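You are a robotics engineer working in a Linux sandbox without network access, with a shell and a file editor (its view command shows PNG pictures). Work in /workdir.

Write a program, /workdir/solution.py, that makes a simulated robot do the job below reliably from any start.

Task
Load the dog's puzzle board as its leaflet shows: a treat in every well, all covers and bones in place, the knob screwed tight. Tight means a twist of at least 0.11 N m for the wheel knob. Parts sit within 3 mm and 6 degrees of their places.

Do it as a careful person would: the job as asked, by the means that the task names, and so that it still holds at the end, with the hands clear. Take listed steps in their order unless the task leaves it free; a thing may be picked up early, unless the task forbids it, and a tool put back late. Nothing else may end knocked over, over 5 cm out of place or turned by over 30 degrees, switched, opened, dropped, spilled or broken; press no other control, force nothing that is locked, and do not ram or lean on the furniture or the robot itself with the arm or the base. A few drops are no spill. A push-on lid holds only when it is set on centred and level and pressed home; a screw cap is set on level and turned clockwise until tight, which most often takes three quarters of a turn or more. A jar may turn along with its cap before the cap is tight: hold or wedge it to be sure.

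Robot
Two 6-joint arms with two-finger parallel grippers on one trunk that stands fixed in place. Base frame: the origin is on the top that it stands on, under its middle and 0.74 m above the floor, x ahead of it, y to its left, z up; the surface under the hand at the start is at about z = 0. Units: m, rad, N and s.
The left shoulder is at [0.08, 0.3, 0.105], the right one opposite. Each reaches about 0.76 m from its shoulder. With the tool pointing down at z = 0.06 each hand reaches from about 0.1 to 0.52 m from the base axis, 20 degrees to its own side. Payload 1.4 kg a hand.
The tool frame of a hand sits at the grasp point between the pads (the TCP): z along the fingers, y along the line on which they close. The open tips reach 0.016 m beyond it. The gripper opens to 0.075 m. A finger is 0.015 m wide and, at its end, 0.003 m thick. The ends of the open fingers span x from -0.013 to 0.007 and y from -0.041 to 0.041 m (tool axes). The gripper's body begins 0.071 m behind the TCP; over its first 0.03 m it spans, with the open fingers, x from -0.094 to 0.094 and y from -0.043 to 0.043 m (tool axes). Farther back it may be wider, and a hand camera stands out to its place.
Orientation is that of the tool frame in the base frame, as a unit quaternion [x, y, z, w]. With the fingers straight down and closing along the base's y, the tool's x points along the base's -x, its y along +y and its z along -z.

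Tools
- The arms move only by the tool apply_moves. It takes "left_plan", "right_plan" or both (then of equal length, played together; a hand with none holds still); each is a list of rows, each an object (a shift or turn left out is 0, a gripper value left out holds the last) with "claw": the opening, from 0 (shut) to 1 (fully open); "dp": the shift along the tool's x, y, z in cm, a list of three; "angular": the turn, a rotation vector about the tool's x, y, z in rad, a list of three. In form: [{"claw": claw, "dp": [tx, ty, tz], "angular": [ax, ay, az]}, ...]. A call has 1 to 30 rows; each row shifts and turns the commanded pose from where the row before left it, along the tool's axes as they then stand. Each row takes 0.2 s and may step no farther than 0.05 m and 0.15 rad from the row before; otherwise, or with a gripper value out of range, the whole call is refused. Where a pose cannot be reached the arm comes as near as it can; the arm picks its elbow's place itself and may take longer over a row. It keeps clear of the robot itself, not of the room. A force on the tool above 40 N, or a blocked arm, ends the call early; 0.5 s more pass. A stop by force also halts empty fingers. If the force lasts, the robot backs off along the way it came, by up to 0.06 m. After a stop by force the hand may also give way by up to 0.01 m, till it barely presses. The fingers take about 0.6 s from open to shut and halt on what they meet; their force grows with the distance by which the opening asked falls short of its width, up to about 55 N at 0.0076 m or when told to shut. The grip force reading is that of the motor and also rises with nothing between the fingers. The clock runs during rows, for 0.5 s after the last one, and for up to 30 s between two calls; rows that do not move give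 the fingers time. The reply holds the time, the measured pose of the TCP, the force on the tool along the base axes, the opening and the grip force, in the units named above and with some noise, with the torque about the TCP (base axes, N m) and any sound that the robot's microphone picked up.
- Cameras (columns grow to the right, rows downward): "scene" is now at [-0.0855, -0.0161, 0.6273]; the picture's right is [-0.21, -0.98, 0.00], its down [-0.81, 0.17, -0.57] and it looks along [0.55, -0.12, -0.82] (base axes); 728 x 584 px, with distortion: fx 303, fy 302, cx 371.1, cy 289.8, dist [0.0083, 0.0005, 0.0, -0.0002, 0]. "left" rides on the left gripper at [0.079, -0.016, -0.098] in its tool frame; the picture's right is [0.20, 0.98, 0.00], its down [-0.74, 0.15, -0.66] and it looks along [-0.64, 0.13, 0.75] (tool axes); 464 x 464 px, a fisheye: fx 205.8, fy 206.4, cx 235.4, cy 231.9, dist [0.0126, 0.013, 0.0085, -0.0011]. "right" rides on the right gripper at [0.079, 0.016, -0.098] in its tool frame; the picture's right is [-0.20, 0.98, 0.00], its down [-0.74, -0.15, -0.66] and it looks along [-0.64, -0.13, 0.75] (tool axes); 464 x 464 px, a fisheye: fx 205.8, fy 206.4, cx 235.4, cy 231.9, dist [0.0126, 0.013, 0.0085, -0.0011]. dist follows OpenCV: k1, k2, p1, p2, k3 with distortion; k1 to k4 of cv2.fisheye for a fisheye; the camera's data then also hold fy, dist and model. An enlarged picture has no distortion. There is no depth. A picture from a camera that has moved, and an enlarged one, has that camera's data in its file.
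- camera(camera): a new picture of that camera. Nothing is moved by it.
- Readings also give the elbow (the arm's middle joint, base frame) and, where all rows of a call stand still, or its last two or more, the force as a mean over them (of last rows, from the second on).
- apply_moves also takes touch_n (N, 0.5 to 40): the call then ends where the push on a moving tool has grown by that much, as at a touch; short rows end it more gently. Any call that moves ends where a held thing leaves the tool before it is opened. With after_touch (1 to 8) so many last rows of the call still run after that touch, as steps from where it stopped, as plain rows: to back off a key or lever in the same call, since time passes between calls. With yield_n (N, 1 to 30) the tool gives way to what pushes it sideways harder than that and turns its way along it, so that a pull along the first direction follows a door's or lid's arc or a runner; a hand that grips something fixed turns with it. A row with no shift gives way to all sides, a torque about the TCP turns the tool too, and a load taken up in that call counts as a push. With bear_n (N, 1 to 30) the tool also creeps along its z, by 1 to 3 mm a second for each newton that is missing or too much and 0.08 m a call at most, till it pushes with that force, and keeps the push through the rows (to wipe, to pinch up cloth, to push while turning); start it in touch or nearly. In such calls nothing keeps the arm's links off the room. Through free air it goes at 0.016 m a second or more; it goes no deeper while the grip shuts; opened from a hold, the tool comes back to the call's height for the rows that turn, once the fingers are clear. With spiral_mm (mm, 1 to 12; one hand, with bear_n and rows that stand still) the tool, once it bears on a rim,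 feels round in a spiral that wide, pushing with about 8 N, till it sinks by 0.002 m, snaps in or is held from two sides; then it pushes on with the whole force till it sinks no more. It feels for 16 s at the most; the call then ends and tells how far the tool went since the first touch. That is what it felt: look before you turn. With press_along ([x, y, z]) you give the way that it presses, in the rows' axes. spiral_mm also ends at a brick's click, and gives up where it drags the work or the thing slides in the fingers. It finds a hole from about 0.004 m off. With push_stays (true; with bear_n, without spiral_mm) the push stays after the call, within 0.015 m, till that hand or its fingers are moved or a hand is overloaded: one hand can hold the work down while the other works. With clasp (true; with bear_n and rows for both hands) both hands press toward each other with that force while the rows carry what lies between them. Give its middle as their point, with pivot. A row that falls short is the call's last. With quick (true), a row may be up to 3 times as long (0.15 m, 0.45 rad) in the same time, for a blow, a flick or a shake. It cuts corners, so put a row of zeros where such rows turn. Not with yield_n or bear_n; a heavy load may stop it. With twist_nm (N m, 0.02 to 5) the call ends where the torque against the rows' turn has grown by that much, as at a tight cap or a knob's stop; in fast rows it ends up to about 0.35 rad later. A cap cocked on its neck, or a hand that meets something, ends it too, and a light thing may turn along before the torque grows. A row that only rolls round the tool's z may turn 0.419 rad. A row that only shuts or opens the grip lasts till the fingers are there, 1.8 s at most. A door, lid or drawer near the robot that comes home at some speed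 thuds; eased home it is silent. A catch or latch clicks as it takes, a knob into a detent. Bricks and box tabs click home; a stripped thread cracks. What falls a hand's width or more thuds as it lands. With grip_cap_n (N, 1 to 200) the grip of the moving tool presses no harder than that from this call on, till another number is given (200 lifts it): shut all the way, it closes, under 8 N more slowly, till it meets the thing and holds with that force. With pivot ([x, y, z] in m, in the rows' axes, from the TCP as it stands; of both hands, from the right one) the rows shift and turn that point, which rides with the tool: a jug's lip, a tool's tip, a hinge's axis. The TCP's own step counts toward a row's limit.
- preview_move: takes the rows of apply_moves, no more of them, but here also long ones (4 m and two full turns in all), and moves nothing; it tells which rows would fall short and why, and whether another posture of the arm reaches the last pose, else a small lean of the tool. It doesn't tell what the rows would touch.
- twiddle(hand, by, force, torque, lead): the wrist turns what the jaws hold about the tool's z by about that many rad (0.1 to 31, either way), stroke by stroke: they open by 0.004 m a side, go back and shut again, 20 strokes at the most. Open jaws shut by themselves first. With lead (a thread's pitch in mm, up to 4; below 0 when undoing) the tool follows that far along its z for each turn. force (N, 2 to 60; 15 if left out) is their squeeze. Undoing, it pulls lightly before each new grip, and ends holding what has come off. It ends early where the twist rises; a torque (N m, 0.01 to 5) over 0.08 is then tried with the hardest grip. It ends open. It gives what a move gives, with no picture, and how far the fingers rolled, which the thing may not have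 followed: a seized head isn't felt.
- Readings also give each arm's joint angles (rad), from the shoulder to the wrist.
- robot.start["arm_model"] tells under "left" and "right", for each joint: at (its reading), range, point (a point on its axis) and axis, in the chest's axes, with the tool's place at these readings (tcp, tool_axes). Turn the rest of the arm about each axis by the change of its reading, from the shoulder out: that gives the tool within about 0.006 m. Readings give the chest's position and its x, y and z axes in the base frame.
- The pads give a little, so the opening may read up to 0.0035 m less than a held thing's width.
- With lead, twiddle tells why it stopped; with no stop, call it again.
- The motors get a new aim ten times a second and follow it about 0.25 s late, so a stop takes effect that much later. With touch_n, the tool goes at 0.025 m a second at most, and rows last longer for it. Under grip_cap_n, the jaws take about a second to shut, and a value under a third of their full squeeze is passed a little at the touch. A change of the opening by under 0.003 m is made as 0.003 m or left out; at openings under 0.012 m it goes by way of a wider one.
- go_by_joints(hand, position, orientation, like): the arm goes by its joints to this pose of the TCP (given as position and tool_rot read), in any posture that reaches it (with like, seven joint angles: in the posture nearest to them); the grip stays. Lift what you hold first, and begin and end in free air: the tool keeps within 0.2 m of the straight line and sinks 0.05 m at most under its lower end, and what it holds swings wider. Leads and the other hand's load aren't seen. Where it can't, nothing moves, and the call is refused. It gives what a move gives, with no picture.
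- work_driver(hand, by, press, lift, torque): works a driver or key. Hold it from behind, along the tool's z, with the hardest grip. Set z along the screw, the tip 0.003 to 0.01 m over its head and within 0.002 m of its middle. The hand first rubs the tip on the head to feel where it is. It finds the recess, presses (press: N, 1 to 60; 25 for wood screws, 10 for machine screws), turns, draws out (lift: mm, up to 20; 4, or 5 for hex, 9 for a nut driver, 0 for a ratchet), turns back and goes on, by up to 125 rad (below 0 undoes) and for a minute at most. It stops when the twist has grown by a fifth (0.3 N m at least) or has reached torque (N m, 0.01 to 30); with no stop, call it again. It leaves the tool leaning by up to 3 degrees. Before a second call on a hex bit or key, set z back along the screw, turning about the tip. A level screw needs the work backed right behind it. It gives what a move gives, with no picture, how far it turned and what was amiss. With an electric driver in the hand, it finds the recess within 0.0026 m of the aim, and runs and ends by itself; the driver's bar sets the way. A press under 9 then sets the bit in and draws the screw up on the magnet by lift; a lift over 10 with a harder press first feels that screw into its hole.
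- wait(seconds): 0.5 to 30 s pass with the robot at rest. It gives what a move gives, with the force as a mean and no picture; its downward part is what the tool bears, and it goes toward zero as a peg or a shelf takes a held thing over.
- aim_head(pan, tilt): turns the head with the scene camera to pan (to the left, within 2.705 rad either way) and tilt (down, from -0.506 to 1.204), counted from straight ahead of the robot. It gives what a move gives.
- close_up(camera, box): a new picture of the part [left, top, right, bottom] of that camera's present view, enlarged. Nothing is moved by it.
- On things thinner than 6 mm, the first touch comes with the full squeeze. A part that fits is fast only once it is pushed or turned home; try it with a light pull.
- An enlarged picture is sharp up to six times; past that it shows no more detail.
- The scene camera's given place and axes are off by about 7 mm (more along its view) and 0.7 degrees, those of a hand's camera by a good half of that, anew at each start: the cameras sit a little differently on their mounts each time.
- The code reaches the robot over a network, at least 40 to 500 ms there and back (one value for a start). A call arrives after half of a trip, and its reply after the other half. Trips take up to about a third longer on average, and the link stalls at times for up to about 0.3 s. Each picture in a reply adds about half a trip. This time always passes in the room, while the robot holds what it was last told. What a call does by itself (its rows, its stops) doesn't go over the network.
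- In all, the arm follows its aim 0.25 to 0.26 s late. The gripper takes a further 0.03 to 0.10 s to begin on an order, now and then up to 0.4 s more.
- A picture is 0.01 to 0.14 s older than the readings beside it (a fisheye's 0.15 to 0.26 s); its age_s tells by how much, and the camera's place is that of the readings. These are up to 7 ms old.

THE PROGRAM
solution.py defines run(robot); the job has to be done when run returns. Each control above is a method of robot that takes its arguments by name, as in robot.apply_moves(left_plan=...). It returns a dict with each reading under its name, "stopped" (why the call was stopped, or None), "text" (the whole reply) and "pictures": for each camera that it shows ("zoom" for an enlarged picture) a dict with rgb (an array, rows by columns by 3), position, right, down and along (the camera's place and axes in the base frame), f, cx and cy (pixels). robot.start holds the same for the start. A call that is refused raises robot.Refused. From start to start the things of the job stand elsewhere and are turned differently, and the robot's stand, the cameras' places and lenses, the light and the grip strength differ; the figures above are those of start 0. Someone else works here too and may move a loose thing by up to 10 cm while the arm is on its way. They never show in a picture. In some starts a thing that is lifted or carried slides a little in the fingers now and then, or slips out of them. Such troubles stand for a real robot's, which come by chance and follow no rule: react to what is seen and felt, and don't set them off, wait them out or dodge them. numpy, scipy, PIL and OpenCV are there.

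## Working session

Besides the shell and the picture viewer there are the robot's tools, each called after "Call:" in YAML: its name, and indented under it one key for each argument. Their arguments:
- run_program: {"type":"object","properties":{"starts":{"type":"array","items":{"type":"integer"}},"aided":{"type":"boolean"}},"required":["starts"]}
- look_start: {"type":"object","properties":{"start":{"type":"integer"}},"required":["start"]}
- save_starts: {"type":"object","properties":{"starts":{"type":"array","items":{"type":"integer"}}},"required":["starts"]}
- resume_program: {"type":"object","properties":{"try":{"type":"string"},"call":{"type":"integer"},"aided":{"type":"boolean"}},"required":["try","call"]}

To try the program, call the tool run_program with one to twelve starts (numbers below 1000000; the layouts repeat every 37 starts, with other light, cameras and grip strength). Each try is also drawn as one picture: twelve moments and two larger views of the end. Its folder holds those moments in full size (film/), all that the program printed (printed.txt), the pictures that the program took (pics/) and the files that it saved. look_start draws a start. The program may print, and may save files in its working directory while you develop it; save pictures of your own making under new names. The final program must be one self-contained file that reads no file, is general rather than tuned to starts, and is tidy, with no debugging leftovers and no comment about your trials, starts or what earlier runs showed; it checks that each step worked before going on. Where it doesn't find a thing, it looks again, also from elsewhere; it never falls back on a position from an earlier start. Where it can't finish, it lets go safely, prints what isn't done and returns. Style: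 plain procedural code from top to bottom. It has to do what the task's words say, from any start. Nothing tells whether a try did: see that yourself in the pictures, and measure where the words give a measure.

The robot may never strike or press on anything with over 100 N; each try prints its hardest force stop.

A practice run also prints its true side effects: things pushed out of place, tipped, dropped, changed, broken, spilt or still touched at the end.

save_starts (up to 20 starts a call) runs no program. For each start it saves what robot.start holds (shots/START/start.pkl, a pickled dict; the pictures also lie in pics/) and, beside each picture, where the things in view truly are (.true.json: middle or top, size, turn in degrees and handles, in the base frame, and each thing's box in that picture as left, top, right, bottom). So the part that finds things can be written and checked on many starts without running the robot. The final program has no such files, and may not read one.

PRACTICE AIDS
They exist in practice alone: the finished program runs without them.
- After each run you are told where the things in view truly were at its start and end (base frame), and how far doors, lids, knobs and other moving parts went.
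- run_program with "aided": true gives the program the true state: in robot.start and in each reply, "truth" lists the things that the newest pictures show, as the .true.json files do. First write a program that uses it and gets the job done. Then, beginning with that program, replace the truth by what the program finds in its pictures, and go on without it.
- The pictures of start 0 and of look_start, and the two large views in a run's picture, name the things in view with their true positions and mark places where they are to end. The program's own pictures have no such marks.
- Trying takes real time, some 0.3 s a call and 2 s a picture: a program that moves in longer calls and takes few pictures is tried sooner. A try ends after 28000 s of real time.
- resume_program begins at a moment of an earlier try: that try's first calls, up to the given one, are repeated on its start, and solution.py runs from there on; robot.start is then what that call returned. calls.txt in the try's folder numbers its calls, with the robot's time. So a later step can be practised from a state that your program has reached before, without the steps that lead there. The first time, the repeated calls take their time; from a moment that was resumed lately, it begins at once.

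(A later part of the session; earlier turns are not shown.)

View /workdir/pics/span.png

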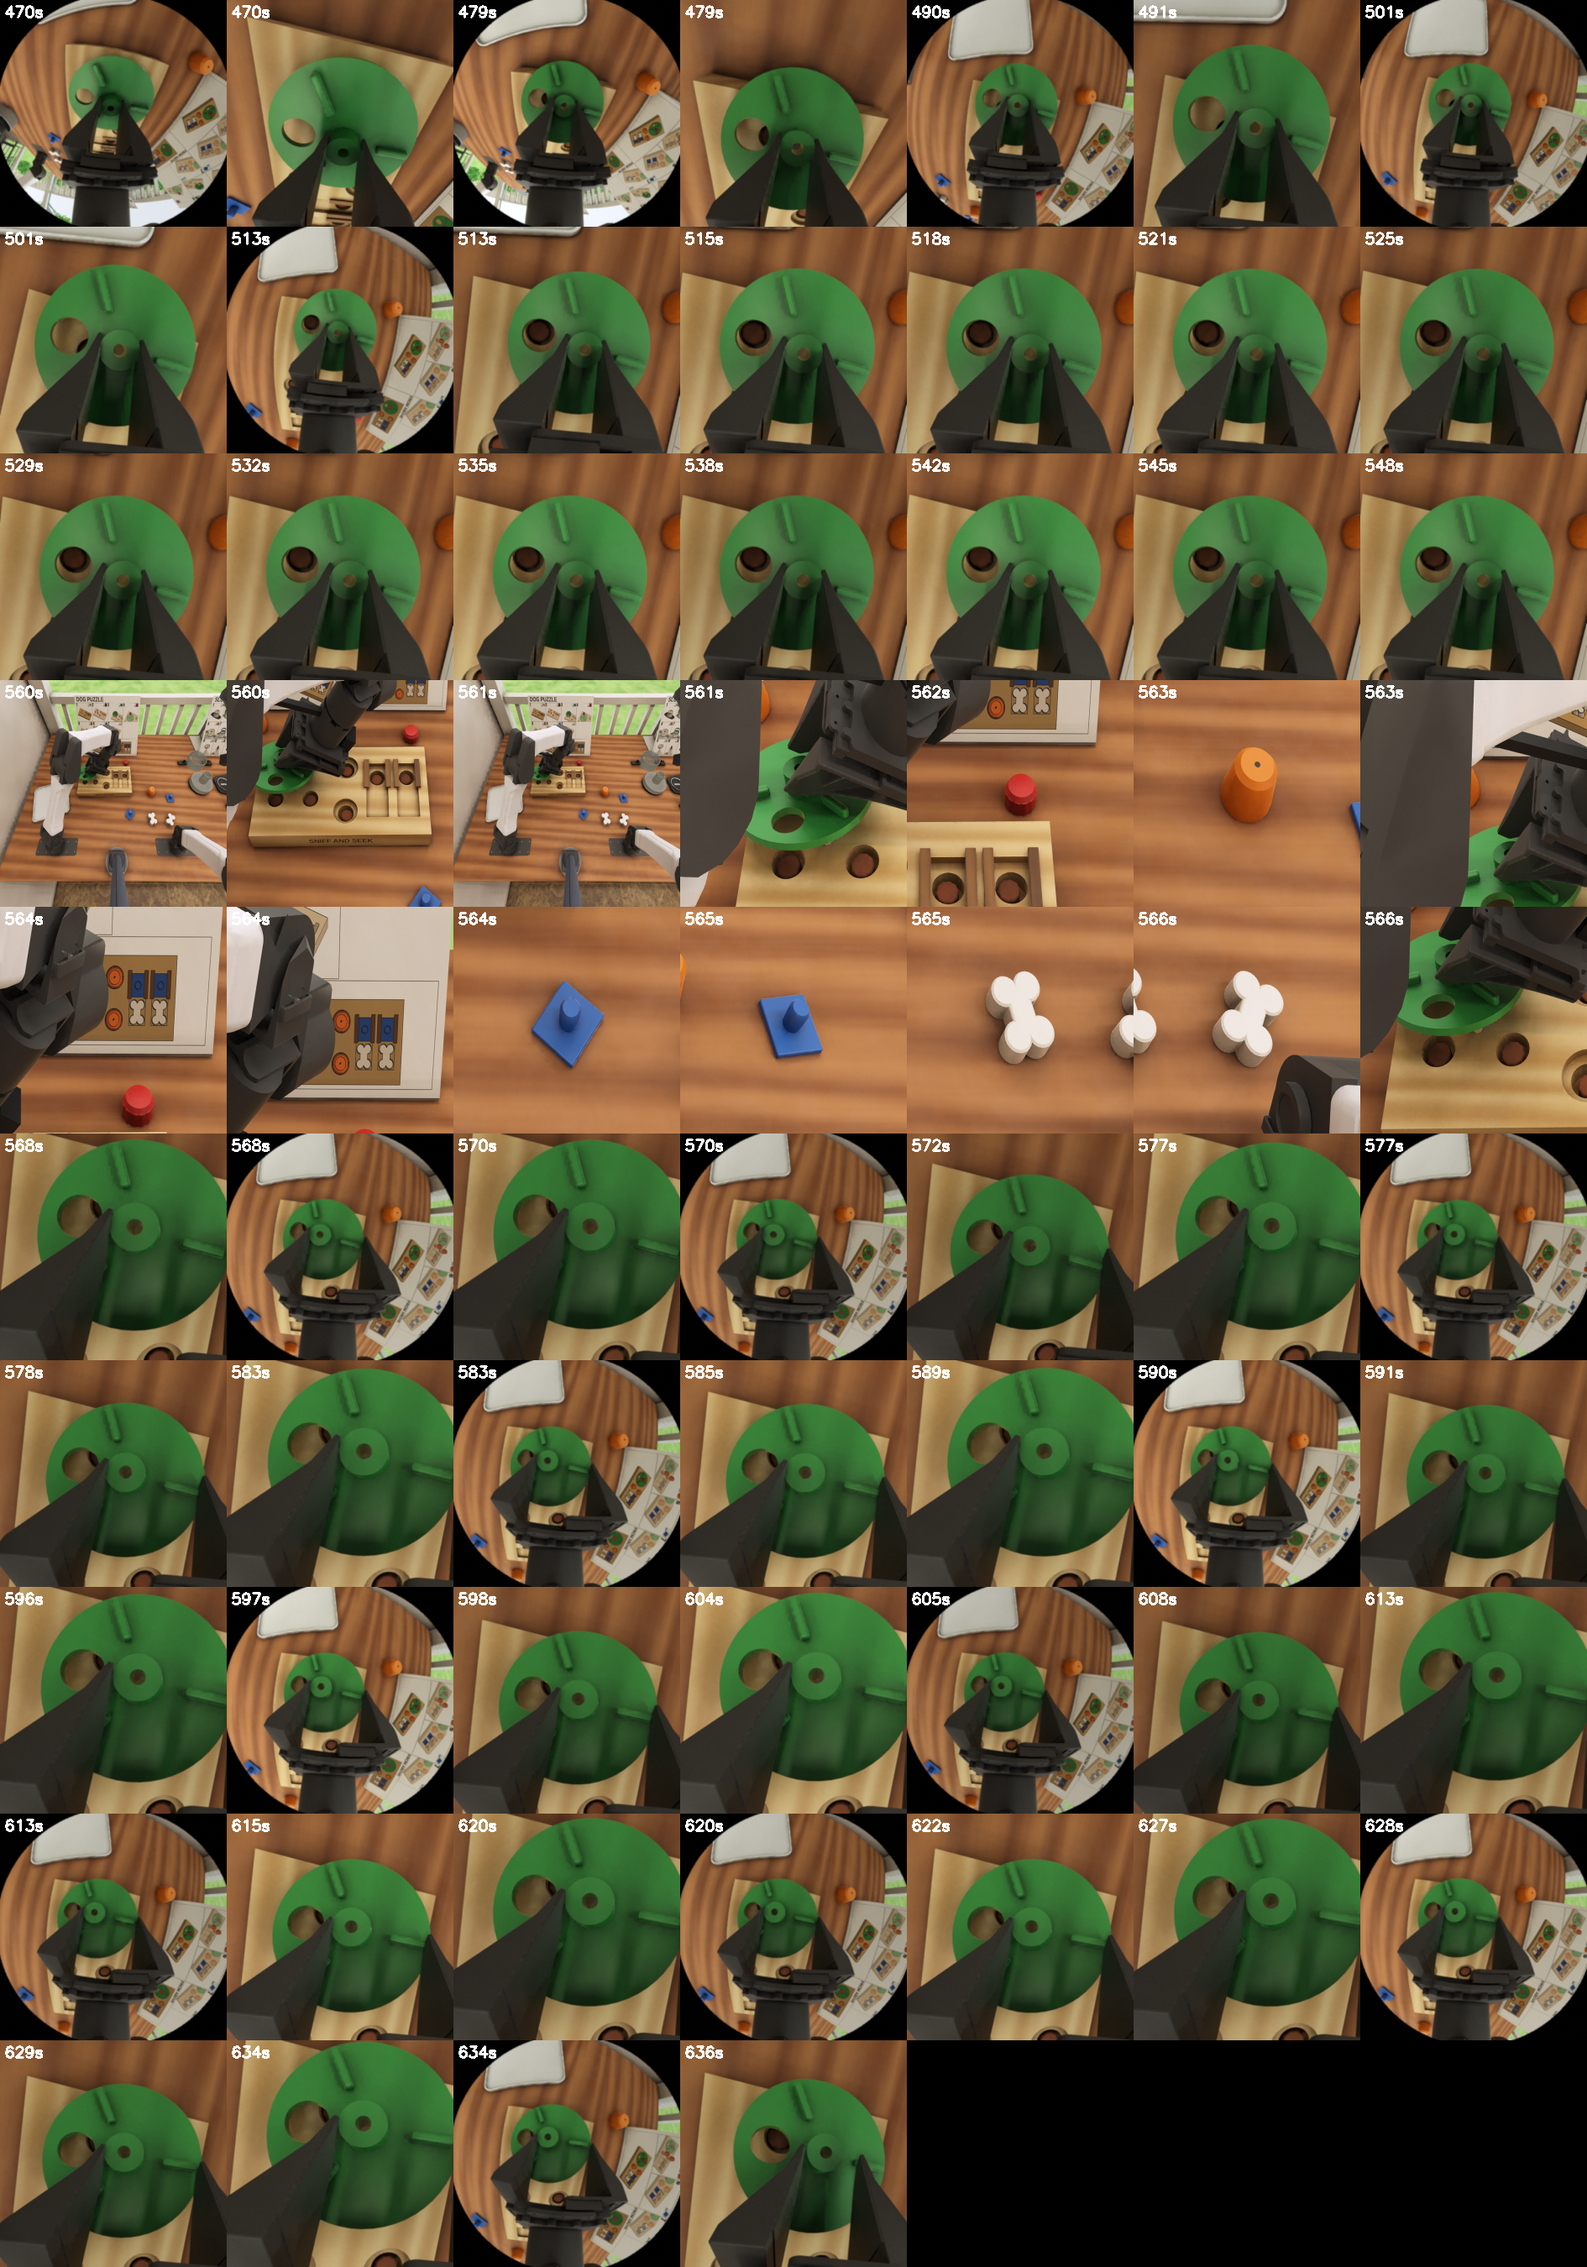

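```bash
cd /workdir && sed -n 1,360p src/e_task.py
```

```text
# ---------------------------------------------------------------- planning

TILTS = np.array([0, 8, -8, 16, -16, 23, -23, 29, -29, 35, -35]) * DEG
STEEP_TILTS = np.array([25, -25, 33, -33, 40, -40, 46, -46]) * DEG
TURN_STEP = 10 * DEG
TURNS = np.arange(36) * TURN_STEP
LOOK = 45 * MM
FINGER_GAP = 7 * MM
PAD = np.array([-1 * MM, 0, FINGER_END - 4 * MM])


def places():
    """Where the parts go, in the leaflet's order and the board's frame.

    A part is lined up to within play at lift over release, lowered to release, and takes its way to rest."""
    def place(kind, name, xy, z, play, hover=3 * MM, rest=None):
        release = upright(xy, z)
        rest = release if rest is None else rest
        way = list(np.linspace(release, rest, int(np.linalg.norm(rest - release) / (2 * MM)) + 1))
        return dict(kind=kind, name=name, release=release, way=way, rest=rest, lift=hover - z, play=play)

    found = [place('treat', f'treat {k + 1}', well, (0 if k < 3 else -RECESS) - 1 * MM, 1.2 * MM,
                   rest=upright(well, -depth)) for k, (well, depth) in enumerate(WELLS)]
    found.append(place('wheel', 'wheel', POST, 0.0, 0.35 * MM, POST_TOP + 2.5 * MM))
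    found.append(place('knob', 'knob', POST, KNOB_ON, 0.4 * MM, POST_TOP + 2.5 * MM, upright(POST, KNOB_HOME)))
    found += [place('cup', f'cup {k + 1}', seat, -RECESS, 0.35 * MM) for k, seat in enumerate(SEATS)]
    found += [place('slider', f'slider {k + 1}', (x, TRACK_MOUTH), -RECESS, 0.45 * MM,
                    rest=upright((x, TRACK_END), -RECESS)) for k, x in enumerate(TRACKS)]
    found += [place('bone', f'bone {k + 1}', (x, TRACK_MOUTH), -RECESS, 0.6 * MM) for k, x in enumerate(TRACKS)]
    return found


def grips(kind):
    """The tool's poses in a part's frame with which it may be gripped, by tilt and by turn."""
    table = np.zeros((len(TILTS), len(TURNS), 4, 4))
    for i, tilt in enumerate(TILTS):
        height = PARTS[kind]['tip'] + 4 * MM * np.cos(tilt) + 7 * MM * abs(np.sin(tilt))
        for k, turn in enumerate(TURNS):
            R = rz(turn) @ ry(np.pi - tilt)
            pad = [0, -15 * MM * np.sin(turn) if kind == 'bone' else 0, height]
            table[i, k] = pose(R, pad - R @ PAD)
    return table


GRIPS = {kind: grips(kind) for kind in PARTS}


def grip_width(kind, grip):
    """What the fingers hold; a bone is taken end to end or across the two lobes at one end."""
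    return 39 * MM if kind == 'bone' and abs(grip[0, 1]) > 0.7 else PARTS[kind]['width']


def like_turns(kind):
    """The turns, in steps, that leave a part the same."""
    return np.arange(0, len(TURNS), max(round(PARTS[kind]['period'] / TURN_STEP), 1))


def clearing(kind):
    """How far the fingers rise from their grip on a part until they are clear of it."""
    return PARTS[kind]['height'] - PARTS[kind]['tip'] + 4 * MM


def grip_strain(S, hand, part, T, gap=FINGER_GAP, rise=0.0):
    """The strain of each grip on a part at the pose T, by tilt and by turn."""
    kind = part['kind']
    cost = strain(S, hand, (T @ GRIPS[kind]).reshape(-1, 4, 4), PARTS[kind]['width'] + 2 * gap,
                  max(rise, clearing(kind)), part)
    cost = cost.reshape(len(TILTS), len(TURNS))
    if kind == 'bone':
        cost += np.where(abs(np.sin(2 * TURNS)) > 0.01, np.inf, 1.5 * abs(np.sin(TURNS)))
    if kind in FALLS and PARTS[kind]['period']:
        cost += np.where(abs(np.sin(TURNS)) > 0.01, np.inf, 0)
    return cost


def place_strain(S, hand, part, place):
    """The strain of each grip at a place, with all that has to be done there.

    A slider is best held across its track, where it has little play: that way it can't swing in the fingers."""
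    cost = grip_strain(S, hand, part, S['board'] @ place['release'], 3 * MM, place['lift'])
    if part['kind'] == 'slider':
        cost = np.maximum(cost, grip_strain(S, hand, part, S['board'] @ place['rest'], 3 * MM)) + 2 * np.cos(TURNS) ** 2
    if part['kind'] == 'knob':
        cost = np.max([np.roll(cost, k, 1) for k in range(7)], 0)
    return cost


def best_grip(kind, taking, giving):
    """The least strain of a carry between two poses with these strains, and the grip that has it."""
    total = taking + np.min([np.roll(giving, -k, 1) for k in like_turns(kind)], 0) + (TILTS[:, None] / (14 * DEG)) ** 2
    i, k = np.unravel_index(total.argmin(), total.shape)
    return total[i, k], GRIPS[kind][i, k]


def free_spots(S, part):
    """Level, empty places where a part can be set down for a while, those amid the arms first."""
    shape = PARTS[part['kind']]
    if sort_of(part['kind']) == 'treat':
        xy = apply(S['board'], box(np.arange(-145, 150, 10), np.arange(-65, 66, 13), [0]) * MM)[:, :2]
        z, room = BOARD_TOP, shape['radius'] + 3 * MM
    else:
        xy = box(np.arange(0.15, 0.5, 0.02), np.arange(-0.44, 0.45, 0.02), [0])[:, :2]
        z, room = 0.0, shape['radius'] + (35 * MM if part['kind'] in FALLS else 20 * MM)
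    around = xy[:, None] + np.vstack([ring(r, count=16) for r in np.linspace(0, room, 4)])[:, :2]
    free = (abs(skyline(S, around, 0.0, part) - z) < 0.5 * MM).all(1)
    free &= sample(S['clutter'], ((around - [MAP_X[0], MAP_Y[0]]) / MAP_CELL)[..., ::-1]).max(1) < 0
    xy = xy[free]
    spots = []
    for k in np.argsort(distance(xy, (0.2, 0.0))):
        if len(spots) < 12 and all(distance(xy[k], T[:2, 3]) > (0.03 if z else 0.07) for T in spots):
            spots.append(upright(xy[k], z))
    return spots


def tippings(hand, kind, grip):
    """For each steep tilt, the tool's pose over a spot when a fallen part in this grip is let go, and its price.

    The part should then be near its next stance and fall little. One that is on its head goes onto its side first."""
    held = inv(grip)
    points, extra = hand_points(hand, PARTS[kind]['width'])
    tools, prices = [], []
    for tilt in STEEP_TILTS:
        R = ry(np.pi - tilt)
        touching = -((apply(held, np.vstack(SOLIDS[kind])) - PAD) @ R[2]).min()
        height = max(touching, (extra - (points - PAD) @ R[2]).max())
        lean = lean_of(R @ (held @ PARTS[kind]['lie'])[:3, :3]) - (0 if PARTS[kind]['period'] else np.pi / 2)
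        tools.append(pose(R, [0, 0, height + 2.5 * MM] - R @ PAD))
        prices.append((lean / (12 * DEG)) ** 2 + ((height - touching) / (8 * MM)) ** 2)
    return np.array(tools), np.array(prices)


def plan(S, part, place):
    """The strain, hand and grip of the best way to a place, and the spot of a stop on the way if it needs one.

    For a fallen part it is the best way to right it."""
    kind = part['kind']
    taking = {hand: grip_strain(S, hand, part, part['pose']) for hand in HANDS}
    if kind in FALLS:
        giving = np.array([[tippings(HANDS[0], kind, grip)[1].min() for grip in row] for row in GRIPS[kind]])
        costs = np.array([taking[hand] + giving + (TILTS[:, None] / (30 * DEG)) ** 2 for hand in HANDS])
        side, i, k = np.unravel_index(costs.argmin(), costs.shape)
        return costs[side, i, k], GRIPS[kind][i, k], HANDS[side], None
    giving = {hand: place_strain(S, hand, part, place) for hand in HANDS}
    best = min(((*best_grip(kind, taking[hand], giving[hand]), hand, None) for hand in HANDS), key=lambda way: way[0])
    stop_price = 3.0 + 3.0 * part.get('stops', 0)
    for spot in free_spots(S, part) if best[0] > stop_price else []:
        tables = None
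        for k in range(0, round(PARTS[kind]['period'] / TURN_STEP) or 1, 3):
            if tables is None or kind == 'bone':
                there = {hand: grip_strain(S, hand, part, turned(spot, TURNS[k])) for hand in HANDS}
                tables = there
            else:
                there = {hand: np.roll(tables[hand], -k, 1) for hand in HANDS}
            onward = min(best_grip(kind, there[hand], giving[hand])[0] for hand in HANDS)
            for hand in HANDS:
                cost, grip = best_grip(kind, taking[hand], there[hand])
                if cost + onward + stop_price < best[0]:
                    best = (cost + onward + stop_price, grip, hand, turned(spot, TURNS[k]))
    return best


def choose(S, place):
    """The loose part to take next, with its plan: one that lies on the place first, then one that has strayed."""
    loose = loose_ones(S, place['kind'])
    if not loose:
        raise Unfinished(f'no loose {place["kind"]} was found')
    strayed = [part for part in loose if part['pose'][2, 3] > TRAY_RIM or part['kind'] in FALLS]
    there = [part for part in loose if near(S, part, place)]
    for group in [there] if there else [strayed, loose[:3], loose]:
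        ways = [(*plan(S, part, place), part) for part in group]
        cost, grip, hand, spot, part = min(ways, key=lambda way: way[0], default=[np.inf] * 5)
        if np.isfinite(cost):
            log('  plan', part['kind'], hand, cost, 'tilt', (np.pi - lean_of(grip)) / DEG, 'turn', np.arctan2(-grip[0, 1], grip[1, 1]) / DEG, 'from', part['pose'][:3, 3] / MM, 'via', spot is not None and spot[:3, 3] / MM)  #DBG
            return part, hand, grip, spot
    raise Unfinished(f'the {place["kind"]} is out of reach')


def best_turn(S, hand, part, poses):
    """Of the turns that leave the held part the same, the one that suits the hand best at these poses; or None."""
    turns = TURNS[like_turns(part['kind'])]
    opening = part['width'] + 6 * MM
    cost = np.max([strain(S, hand, np.array([turned(T, turn) @ part['grip'] for turn in turns]), opening,
                          clearing(part['kind']), part, 0.4)
                   for T in poses], 0)
    cost = cost + 0.02 * np.array([abs(wrap(yaw_of(poses[0]) + turn - yaw_of(part['pose']))) for turn in turns])
    return turns[cost.argmin()] if np.isfinite(cost.min()) else None


# ---------------------------------------------------------------- picking up and setting down

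def withdraw(S, hand, rise):
    """Lifts the tool straight up by rise, and on to the height from which it looks."""
    tool = tool_now(S, hand)
    path = [joints_for(S, hand, raised(tool, share * rise)) for share in (0.15, 0.4, 0.7, 1.0)]
    path = list(np.clip(path, JOINT_LOW, JOINT_HIGH))
    follow(S, hand, path + list(np.linspace(path[-1], above(S, hand, tool, LOOK), 3)[1:]))


def find_again(S, hand, part):
    """Measures a loose part from above. Tells whether it still lies about where it was last seen."""
    kind, expected = part['kind'], part['pose']
    found = identify(S, hand, sort_of(kind), expected[:2, 3], max(expected[2, 3], 0)) if kind in FALLS else None
    if found is None:
        found = next(iter(loose_parts(S, hand, photograph(S, hand), sort_of(kind), expected[:2, 3], 1, 0.13)), None)
    if found is None:
        forget(S, part)
        return False
    part['kind'] = found['kind']
    part['pose'] = same_way(part['kind'], found['pose'], expected)
    if (part['kind'] != kind or apart(part['pose'], expected) > 15 * MM
            or abs(wrap(yaw_of(part['pose']) - yaw_of(expected))) > 10 * DEG):
        log('   MOVED', kind, (part['pose'][:3, 3] - expected[:3, 3]) / MM)  #DBG
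        survey(S, part)
        return False
    return True


def take_hold(S, hand, part, grip):
    """Measures a part from close by and grips it. Tells whether it is held; if not, the hand has drawn back."""
    kind, seen = part['kind'], part['pose']
    part['width'] = grip_width(kind, grip)
    straight(S, hand, raised(seen @ grip, clearing(kind)), opening=part['width'] + 2 * FINGER_GAP)
    zoom = photograph(S, hand, envelope(kind, seen, 8 * MM))
    spread = np.array([0.01, 0.01, 1 * MM, 0.2 * DEG, 0.2 * DEG, 10 * DEG if PARTS[kind]['period'] else 1e-3])
    T, fit = fit_part(zoom, kind, [seen], spread, slack=5 * MM)
    log('    near look', fit, (T[:3, 3] - seen[:3, 3]) / MM, versus(S, kind, T)); keep(S, 'near', zoom, kind=kind, T=T, fit=fit)  #DBG
    if fit > GOOD_FIT:
        settle(S, hand, T @ grip, 1 * MM, 3)
        miss = untwist(inv(T @ grip) @ tool_now(S, hand))
        if np.hypot(*miss[:2]) < 3 * MM and abs(miss[2]) < 5 * MM:
            width = jaws(S, hand, 0, PARTS[kind]['force'])
            log('    gripped', width / MM, S['now'][hand + '_gripper_force'])  #DBG
            if abs(width - part['width'] + 1 * MM) < 4.5 * MM:
                centred = inv(tool_now(S, hand)) @ T
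                centred[1, 3] = 0
                part['grip'] = inv(centred)
                S['held'] = part
                return holding(S, hand)
            jaws(S, hand, part['width'] + 2 * FINGER_GAP)
    log('   NO GRIP', kind)  #DBG
    S['shunned'][hand].append(seen @ grip)
    withdraw(S, hand, clearing(kind))
    return False


def holding(S, hand):
    """Whether the part is still in the fingers; one that has slipped out is no longer known."""
    part = S['held']
    if part is None:
        return False
    part['pose'] = tool_now(S, hand) @ inv(part['grip'])
    if S['now'][hand + '_grip_width'] > 0.6 * part['width']:
        return True
    log('   LOST', part['kind'], S['now'][hand + '_grip_width'], part['pose'][:3, 3] / MM)  #DBG
    S['held'] = None
    forget(S, part)
    return False


def measure_held(S, hand, zoom, least=0.0):
    """Finds how the part sits in the fingers, where it may have slid, swung and spun. Tells whether it is still held.

    A swing of less than least, or of half that where the outline fits all round, is put down to the picture.
    Where the part isn't seen, the fingers get the time to shut that shows whether it has slipped out."""
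    part = S['held']
    kind, tool, grip = part['kind'], tool_now(S, hand), part['grip']
    prior = tool @ inv(grip)
    pivot = upright(apply(grip, PAD), apply(grip, PAD)[2], np.arctan2(-grip[0, 1], grip[1, 1]))
    spin = 3 * DEG if PARTS[kind]['period'] else 0.01 * DEG
    spread = np.array([1.5 * MM, 1.5 * MM, 0.5 * MM, 0.4 * DEG, 1 * DEG, spin])
    T, fit = fit_part(zoom, kind, [prior], spread, pivot, 3 * MM)
    if fit < (FULL_FIT if kind == 'slider' else CLOSE_FIT):
        spread = np.array([2 * MM, 1 * MM, 2 * MM, 2.5 * DEG, 6 * DEG, spin])
        guesses = [prior @ pivot @ twist(jolt) @ inv(pivot) for jolt in S['dice'].normal(0, spread, (50, 6))]
        other = max((fit_part(zoom, kind, [guess], spread, pivot, 5 * MM) for guess in guesses),
                    key=lambda found: found[1])
        log('      held search', fit, other[1])  #DBG
        if other[1] > fit + 0.1:
            T, fit = other
    log('      held', fit, untwist(inv(prior @ pivot) @ T @ pivot) / np.repeat([MM, DEG], 3)); keep(S, 'held', zoom, kind=kind, T=T, fit=fit, prior=prior)  #DBG
    believed = fit > GOOD_FIT and lean_of(inv(prior) @ T) >= (least / 2 if fit > FULL_FIT else least)
    part['grip'] = inv(T if believed else prior) @ tool
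    if fit < GOOD_FIT:
        order(S, 'wait', seconds=1.0)
    return holding(S, hand)


def let_go(S, hand, gap=3 * MM):
    """Opens the fingers a little and lifts them clear."""
    part = S['held']
    part['pose'] = tool_now(S, hand) @ inv(part['grip'])
    S['held'] = None
    jaws(S, hand, part['width'] + 2 * gap)
    withdraw(S, hand, clearing(part['kind']))


def lower_to(S, hand, tool):
    """Lowers the hand to a pose. Tells whether it got there with the part still in its fingers."""
    if holding(S, hand):
        settle(S, hand, tool, 2 * MM, 2)
    return holding(S, hand) and np.linalg.norm((tool_now(S, hand) - tool)[:3, 3]) < 8 * MM


def set_down(S, hand, spot):
    """Sets the held part down on a free spot. Tells whether the hand is then empty."""
    part = S['held']
    turn = best_turn(S, hand, part, [spot])
    if turn is not None:
        spot = turned(spot, turn)
        travel(S, hand, above(S, hand, spot @ part['grip'], 25 * MM))
        if holding(S, hand):
            measure_held(S, hand, photograph(S, hand, envelope(part['kind'], part['pose'], 10 * MM)))
        if lower_to(S, hand, spot @ part['grip']):
            let_go(S, hand, 5 * MM)
            part['pose'] = upright(part['pose'][:2, 3], spot[2, 3], yaw_of(part['pose']))
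            part['stops'] = part.get('stops', 0) + 1
    return S['held'] is None


def stand_up(S, hand):
    """Tips the fallen part in the fingers toward upright, low over a free spot, and lets it go there."""
    part = S['held']
    kind = part['kind']
    overs, prices = tippings(hand, kind, part['grip'])
    tools = np.reshape([turned(spot, yaw) @ overs for spot in free_spots(S, part) for yaw in TURNS[::3]], (-1, 4, 4))
    costs = np.resize(prices, len(tools)) + strain(S, hand, tools, part['width'] + 2 * FINGER_GAP, clearing(kind), part)
    if np.isfinite(costs).any():
        tool = tools[costs.argmin()]
        log('   stand up', kind, costs.min(), 'at', tool[:3, 3] / MM, 'lean', lean_of(tool @ inv(part['grip']) @ PARTS[kind]['lie']) / DEG, 'tilt', 180 - lean_of(tool) / DEG)  #DBG
        travel(S, hand, above(S, hand, tool, 30 * MM))
        if lower_to(S, hand, tool):
            let_go(S, hand, FINGER_GAP)
            forget(S, part)


def put_aside(S, hand):
    """Frees the hand by setting what it holds on any free spot or, failing that, on what lies under it."""
    if holding(S, hand):
        part = S['held']
        if not any(set_down(S, hand, turned(spot, yaw)) for spot in free_spots(S, part) for yaw in TURNS[::9]):
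            below = skyline(S, part['pose'][None, :2, 3], PARTS[part['kind']]['radius'], part)[0]
            straight(S, hand, raised(tool_now(S, hand), below - part['pose'][2, 3]))
            let_go(S, hand)
            forget(S, part)


# ---------------------------------------------------------------- fitting a part in

def sight(S, hand, target, least=0.0):
    """Measures board and held part in one view. Gives the board's pose and how the part lies against target in it."""
    part = S['held']
    both = np.vstack([envelope(part['kind'], T, 8 * MM) for T in (part['pose'], S['board'] @ target)])
    pics = [photograph(S, hand), photograph(S, hand, both)]
    board = board_from_hand(S, pics, target)
    if board is None:
        return None, None
    pics[1]['board_pose'] = board
    if not measure_held(S, hand, pics[1], least):
        return None, None
    miss = untwist(inv(board @ target) @ part['pose'])
```

```bash
cd /workdir && sed -n 360,700p src/e_task.py
```

```text
    miss = untwist(inv(board @ target) @ part['pose'])
    log('     miss', miss / np.repeat([MM, DEG], 3))  #DBG
    return board, miss


def line_up(S, hand, over, play):
    """Brings the held part to a pose in the board's frame. Gives the board's pose as last seen, or None."""
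    part = S['held']
    board = None
    for look in range(8):
        if not holding(S, hand):
            return None
        board, miss = sight(S, hand, over)
        if board is None:
            return None
        aside = np.hypot(*miss[:2])
        if aside < play * (1 + look / 5) and abs(miss[2]) < 2.5 * MM and np.linalg.norm(miss[3:]) < 1.5 * DEG:
            break
        if aside > 12 * MM:
            travel(S, hand, above(S, hand, board @ over @ part['grip'], 15 * MM))
        elif not settle(S, hand, board @ over @ part['grip'], play):
            return None
    return board


def sink(S, hand, board, target, enough):
    """Pushes the held part lightly down to a pose in the board's frame; off a rim it is lifted, nudged and wiggled.

    Tells whether it is seen to end upright and less than enough above that pose. Down in its track a
    slider's outline runs into the dark gap beside it, so there only a plain swing in the fingers is believed.
    A bone has play in its recess and is brought to the middle of it."""
    part = S['held']
    nudge = np.zeros(2)
    for push, wiggle in np.array([(6, 0), (8, 1.5), (9, 3), (9, 3)]) * MM:
        deep = raised(board @ target, -push) @ part['grip']
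        path = [deep]
        if wiggle:
            x, y, z = (tool_now(S, hand) - deep)[:3, 3]
            aside = shift(x + nudge[0], y + nudge[1], 0) @ deep
            circle = [shift(*point) @ aside for point in ring(wiggle, count=8)]
            path = [raised(tool_now(S, hand), 4 * MM), raised(aside, z + 6 * MM), aside] + circle + path
        press(S, hand, path)
        if not holding(S, hand):
            return False
        board, miss = sight(S, hand, target, 7 * DEG if part['kind'] == 'slider' else 0.0)
        if board is None:
            return False
        level = np.linalg.norm(miss[3:]) < 4 * DEG
        if level and miss[2] < 0.7 * min(enough, 4 * MM):
            if part['kind'] == 'bone' and np.hypot(*miss[:2]) > 1.4 * MM:
                log('     centre')  #DBG
                settle(S, hand, raised(board @ target, 1.5 * MM) @ part['grip'])
            return holding(S, hand)
        nudge = (board @ target)[:2, :2] @ (30 * MM * np.array([miss[4], -miss[3]]) - 2 * miss[:2])
        nudge *= min(1, 7 * MM / np.linalg.norm(nudge))
    return miss[2] < enough and (level or part['kind'] == 'wheel')


def fit_in(S, hand, place):
    """Carries the held part to its place and lowers it in. Tells whether it went in."""
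    part = S['held']
    kind = part['kind']
    poses = [place['release']]
    if kind == 'slider':
        poses.append(place['rest'])
    if kind == 'knob':
        poses += [turned(place['release'], -turn) for turn in TURNS[1:7]]
    for _ in range(4):
        turn = best_turn(S, hand, part, [S['board'] @ T for T in poses]) if holding(S, hand) else None
        if turn is None:
            return False
        target = turned(place['release'], turn)
        over = raised(target, place['lift'])
        miss = untwist(inv(S['board'] @ over) @ part['pose'])
        if np.hypot(*miss[:2]) > 10 * MM or abs(miss[5]) > 5 * DEG:
            travel(S, hand, above(S, hand, S['board'] @ over @ part['grip'], 15 * MM))
        board = line_up(S, hand, over, place['play'])
        if not holding(S, hand):
            return False
        if board is None:
            survey(S)
        elif kind == 'treat':
            settle(S, hand, board @ target @ part['grip'], 1.5 * MM, 3)
            return holding(S, hand)
        elif sink(S, hand, board, target, {'wheel': POST_TOP - 8 * MM, 'knob': 2.6 * MM}.get(kind, 4 * MM)):
            return True
        elif holding(S, hand):
            log('   STUCK', place['name'])  #DBG
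            straight(S, hand, raised(tool_now(S, hand), (board @ over - part['pose'])[2, 3] + 5 * MM))
    return False


def caught(S, part, place):
    """Whether a part has gone so far into its place that it has to be taken on and can't be lifted."""
    T = inv(S['board']) @ part['pose']
    x, y, z = (T - place['release'])[:3, 3]
    if part['kind'] == 'slider':
        return abs(x) < 5 * MM and z < 7 * MM and 6 * MM < y < 0.06 or sits('slider', T, place['release'])
    return part['kind'] == 'knob' and np.hypot(x, y) < 5 * MM and z < 3 * MM


def slide(S, hand, goal):
    """Slides the held slider along its track to y = goal, in steps too short to shove the board.

    Tells whether it got there."""
    start = tool_now(S, hand)
    way = goal - local(S['board'], (start @ inv(S['held']['grip']))[:2, 3])[1]
    along = np.sign(way) * S['board'][:3, 1]
    gone, stalls = 0.0, 0
    while gone < abs(way) - 0.5 * MM and stalls < 2:
        press(S, hand, [shift(*along * min(gone + 11 * MM, abs(way) + 6 * MM)) @ raised(start, -1 * MM)], 4 * MM)
        before, gone = gone, (tool_now(S, hand) - start)[:3, 3] @ along
        stalls = stalls + 1 if gone < before + 1.5 * MM else 0
    log('     slid', gone / MM, 'of', way / MM)  #DBG
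    return gone > abs(way) - 3 * MM


def push_home(S, hand):
    """Lets the held slider drop flat and pushes it under the rails; if it jams, it is drawn back."""
    jaws(S, hand, PARTS['slider']['width'] + 4 * MM)
    jaws(S, hand, 0, 8)
    if not slide(S, hand, TRACK_END):
        slide(S, hand, TRACK_MOUTH)


def stroke_yaws(S, hand, yaw):
    """The held knob's yaws in the board's frame, clockwise, on the longest stroke through yaw that the hand can make."""
    part = S['held']
    yaws = yaw - np.arange(-40, 41) * 5 * DEG
    tools = np.array([S['board'] @ upright(POST, KNOB_HOME, a) @ part['grip'] for a in yaws])
    cost = strain(S, hand, tools, part['width'] + 2 * FINGER_GAP, KNOB_ON - KNOB_HOME, part, 0.8)
    runs = ndimage.label((cost < min(cost[40], 5) + 2.5) | (yaws == yaws[40]))[0]
    return yaws[runs == runs[40]]


def turn_knob(S, hand, tools, limit=None):
    """Turns the knob through a list of tool poses. Gives how many were passed and the twist against the last.

    With a limit it goes step by step and stops where the twist reaches that; else a rise of the twist ends it."""
    path = [joints_for(S, hand, T) for T in tools]
    aim = None
    for steps in [path] if limit is None else [[q] for q in path]:
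        ran = follow(S, hand, steps, aim=aim, twist_nm=TIGHT if limit is None else 3 * TIGHT)
        aim = steps[-1] if ran else None
        felt = S['now'][hand + '_moment'][2]
        if limit is not None and (felt >= limit or not ran):
            break
    passed = 1 + int(np.argmin([abs(q - joints_now(S, hand)).max() for q in path]))
    if aim is not None:
        follow(S, hand, [joints_now(S, hand)], aim=aim)
    return passed, felt


def screw_on(S, hand):
    """Turns the knob, held on the post, clockwise stroke by stroke. Tells whether it got tight."""
    part = S['held']
    start = inv(S['board']) @ part['pose']
    yaw = yaw_of(start)
    yaws = stroke_yaws(S, hand, yaw)
    stroke = yaws[yaws < yaw - DEG]
    turns, idle, limit = 0.0, [0.05], None

    def tool_at(yaw, push=0.0):
        height = max(min(start[2, 3], KNOB_ON) - THREAD_PITCH * turns, KNOB_HOME)
        return S['board'] @ upright(POST, height - push, yaw) @ part['grip']

    for _ in range(70 if len(yaws) > 6 else 0):
        if len(stroke):
            passed, felt = turn_knob(S, hand, [tool_at(a, 2 * MM) for a in stroke], limit)
            turns += passed * 5 / 360
            log('     stroke', passed * 5, 'of', len(stroke) * 5, 'turns', turns, 'felt', felt, limit, S['now'][hand + '_contact_force'], versus(S, 'knob', tool_now(S, hand) @ inv(part['grip'])))  #DBG
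            yaw = stroke[passed - 1]
            if limit is not None and felt >= limit:
                return True
            stiff = passed < len(stroke) - 1 or felt > np.median(idle) + 0.5 * TIGHT
            limit = np.median(idle) + TIGHT if stiff else None
            idle.append(np.clip(felt, 0, 0.15))
        if turns > 11:
            break
        jaws(S, hand, part['width'] + 2 * FINGER_GAP)
        follow(S, hand, [joints_for(S, hand, tool_at(a)) for a in yaws[yaws > yaw - DEG][::-1]])
        board_from_hand(S, [photograph(S, hand)], upright(POST, KNOB_HOME))
        settle(S, hand, tool_at(yaws[0]), 1 * MM, 3)
        if abs(jaws(S, hand, 0, PARTS['knob']['force']) - part['width']) > 4 * MM:
            break
        stroke = yaws[1:] if limit is None else yaws[1:13]
    return False


def spin_wheel(S, place, part):
    """Turns the wheel, which spins under its knob, toward its place by shutting the fingers round one of its ribs."""
    yaw = yaw_of(inv(S['board']) @ part['pose'])
    step = np.clip(-yaw, -15 * DEG, 15 * DEG)
    opening = RIB_WIDTH + 2 * (RIB_RADIUS * abs(np.tan(step)) + FINGER_GAP)
    pinches = np.reshape([upright(POST, -1 * MM, yaw + step + spoke) @ shift(RIB_RADIUS, 0, 0) @ GRIPS['wheel'][:, ::18]
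                          for spoke in SPOKES], (-1, 4, 4))
    costs = np.array([strain(S, hand, S['board'] @ pinches, opening, 15 * MM, part) for hand in HANDS])
    costs += ((np.pi - np.arccos(pinches[:, 2, 2])) / (14 * DEG)) ** 2
    side, k = np.unravel_index(costs.argmin(), costs.shape)
    hand, pinch = HANDS[side], pinches[k]
    log('   spin wheel', hand, yaw / DEG, costs.min())  #DBG
    if not np.isfinite(costs.min()):
        raise Unfinished('the ribs of the wheel are out of reach')
    if travel(S, hand, above(S, hand, S['board'] @ pinch, LOOK), opening):
        for height in (15 * MM, 0.0):
            board = board_from_hand(S, [photograph(S, hand)], pinch)
            if board is None or not settle(S, hand, raised(board @ pinch, height), 0.5 * MM):
                break
        else:
            jaws(S, hand, 0, 6)
            log('    pinched', S['now'][hand + '_grip_width'] / MM)  #DBG
            jaws(S, hand, opening)
    withdraw(S, hand, 15 * MM)
    inspect(S, hand, place)


# ---------------------------------------------------------------- the job

def attempt(S, place):
    """One go at a place: fetches a part or takes up the one that lies there, fits it in and inspects it."""
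    kind = place['kind']
    part, hand, grip, spot = choose(S, place)
    expected = part['pose']
    if not travel(S, hand, above(S, hand, expected @ grip, LOOK), FULL_OPENING):
        forget(S, part)
        return
    if near(S, part, place):
        part = inspect(S, hand, place)
        if part is None or part['place']:
            return
        part['pose'] = same_way(kind, part['pose'], expected)
    elif not find_again(S, hand, part):
        S['shunned'][hand].append(expected @ grip)
        return
    begun = caught(S, part, place)
    if not take_hold(S, hand, part, grip):
        return
    if not begun:
        withdraw(S, hand, clearing(part['kind']))
        if part['kind'] in FALLS and holding(S, hand):
            stand_up(S, hand)
        if spot is not None and holding(S, hand):
            set_down(S, hand, spot)
        if part['kind'] in FALLS or spot is not None or not fit_in(S, hand, place):
            put_aside(S, hand)
            return
    if kind == 'slider':
        push_home(S, hand)
    if kind == 'knob':
        S['tight'] = screw_on(S, hand)
    let_go(S, hand)
    inspect(S, hand, place)


def load(S, place):
    """Puts a part in its place and makes sure of it, looking and trying again where that goes wrong."""
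    kind = place['kind']
    for _ in range(12):
        checkpoint(S, place['name'])  #DBG
        if missing(S, kind):
            survey(S)
            inspect(S, 'scene', place)
        if missing(S, kind):
            look_at(S, place)
            search(S, kind)
        spun = [part for part in loose_ones(S, kind) if kind == 'wheel' and S['tight']]
        if spun:
            spin_wheel(S, place, spun[0])
        elif not filled(S, place):
            attempt(S, place)
        if filled(S, place):
            return
    raise Unfinished(f'the {place["name"]} would not go in')


def audit(S, stage):
    """Looks over some places once more, from the head and in doubt from nearer, and puts right what is amiss."""
    for _ in range(3):
        checkpoint(S, 'audit')  #DBG
        survey(S)
        for place in stage:
            inspect(S, 'scene', place)
        for place in stage:
            if not filled(S, place):
                look_at(S, place)
        amiss = [place for place in stage if not filled(S, place)]
        if not amiss:
            return
        for place in amiss:
            load(S, place)


def prepare(S):
    """Clears the head camera's view, finds the things and learns the arms' errors."""
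    if RESUME: return  #DBG
    robot = S['robot']
    S['lenses'] = robot.start['pictures']
    S['gains'] = {camera: cast_gains(raw) for camera, raw in S['lenses'].items()}
    for hand in HANDS:
        park(S, hand)
    for pan, tilt in HEAD_AIMS:
        order(S, 'aim_head', pan=pan, tilt=tilt)
        S['head'] = given_pose(robot.camera(camera='scene')['pictures']['scene'])
        if board_from_head(S) is not None:
            break
    survey(S)
    calibrate(S)
    survey(S)


def run(robot):
    S = dict(robot=robot, now=robot.start, errors={hand: ERRORS_MEAN.copy() for hand in HANDS}, places=places(),
             shunned={hand: [] for hand in HANDS}, board=None, parts=[], held=None, out=None, tight=False,
             dice=np.random.default_rng(0))
    if RESUME: resumed(S)  #DBG
    trouble = 'not seen to sit right'
    try:
        prepare(S)
        for stage in (S['places'][:len(WELLS)], S['places'][len(WELLS):]):
            if RESUME and stage[0]['kind'] == 'treat' and filled(S, S['places'][7]): continue  #DBG
            for place in stage:
                if RESUME and filled(S, place): continue  #DBG
                load(S, place)
            audit(S, stage)
    except (Unfinished, robot.Refused) as reason:
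        trouble = reason
    if S['out']:
        put_aside(S, S['out'])
        park(S, S['out'])
    undone = [place['name'] for place in S['places'] if not filled(S, place)]
    if undone:
        log('UNFINISHED', undone, trouble)  #DBG
        print(f'Not done: {", ".join(undone)} ({trouble}).')
    log('END', S['now']['time_s'], time.process_time())  #DBG
```

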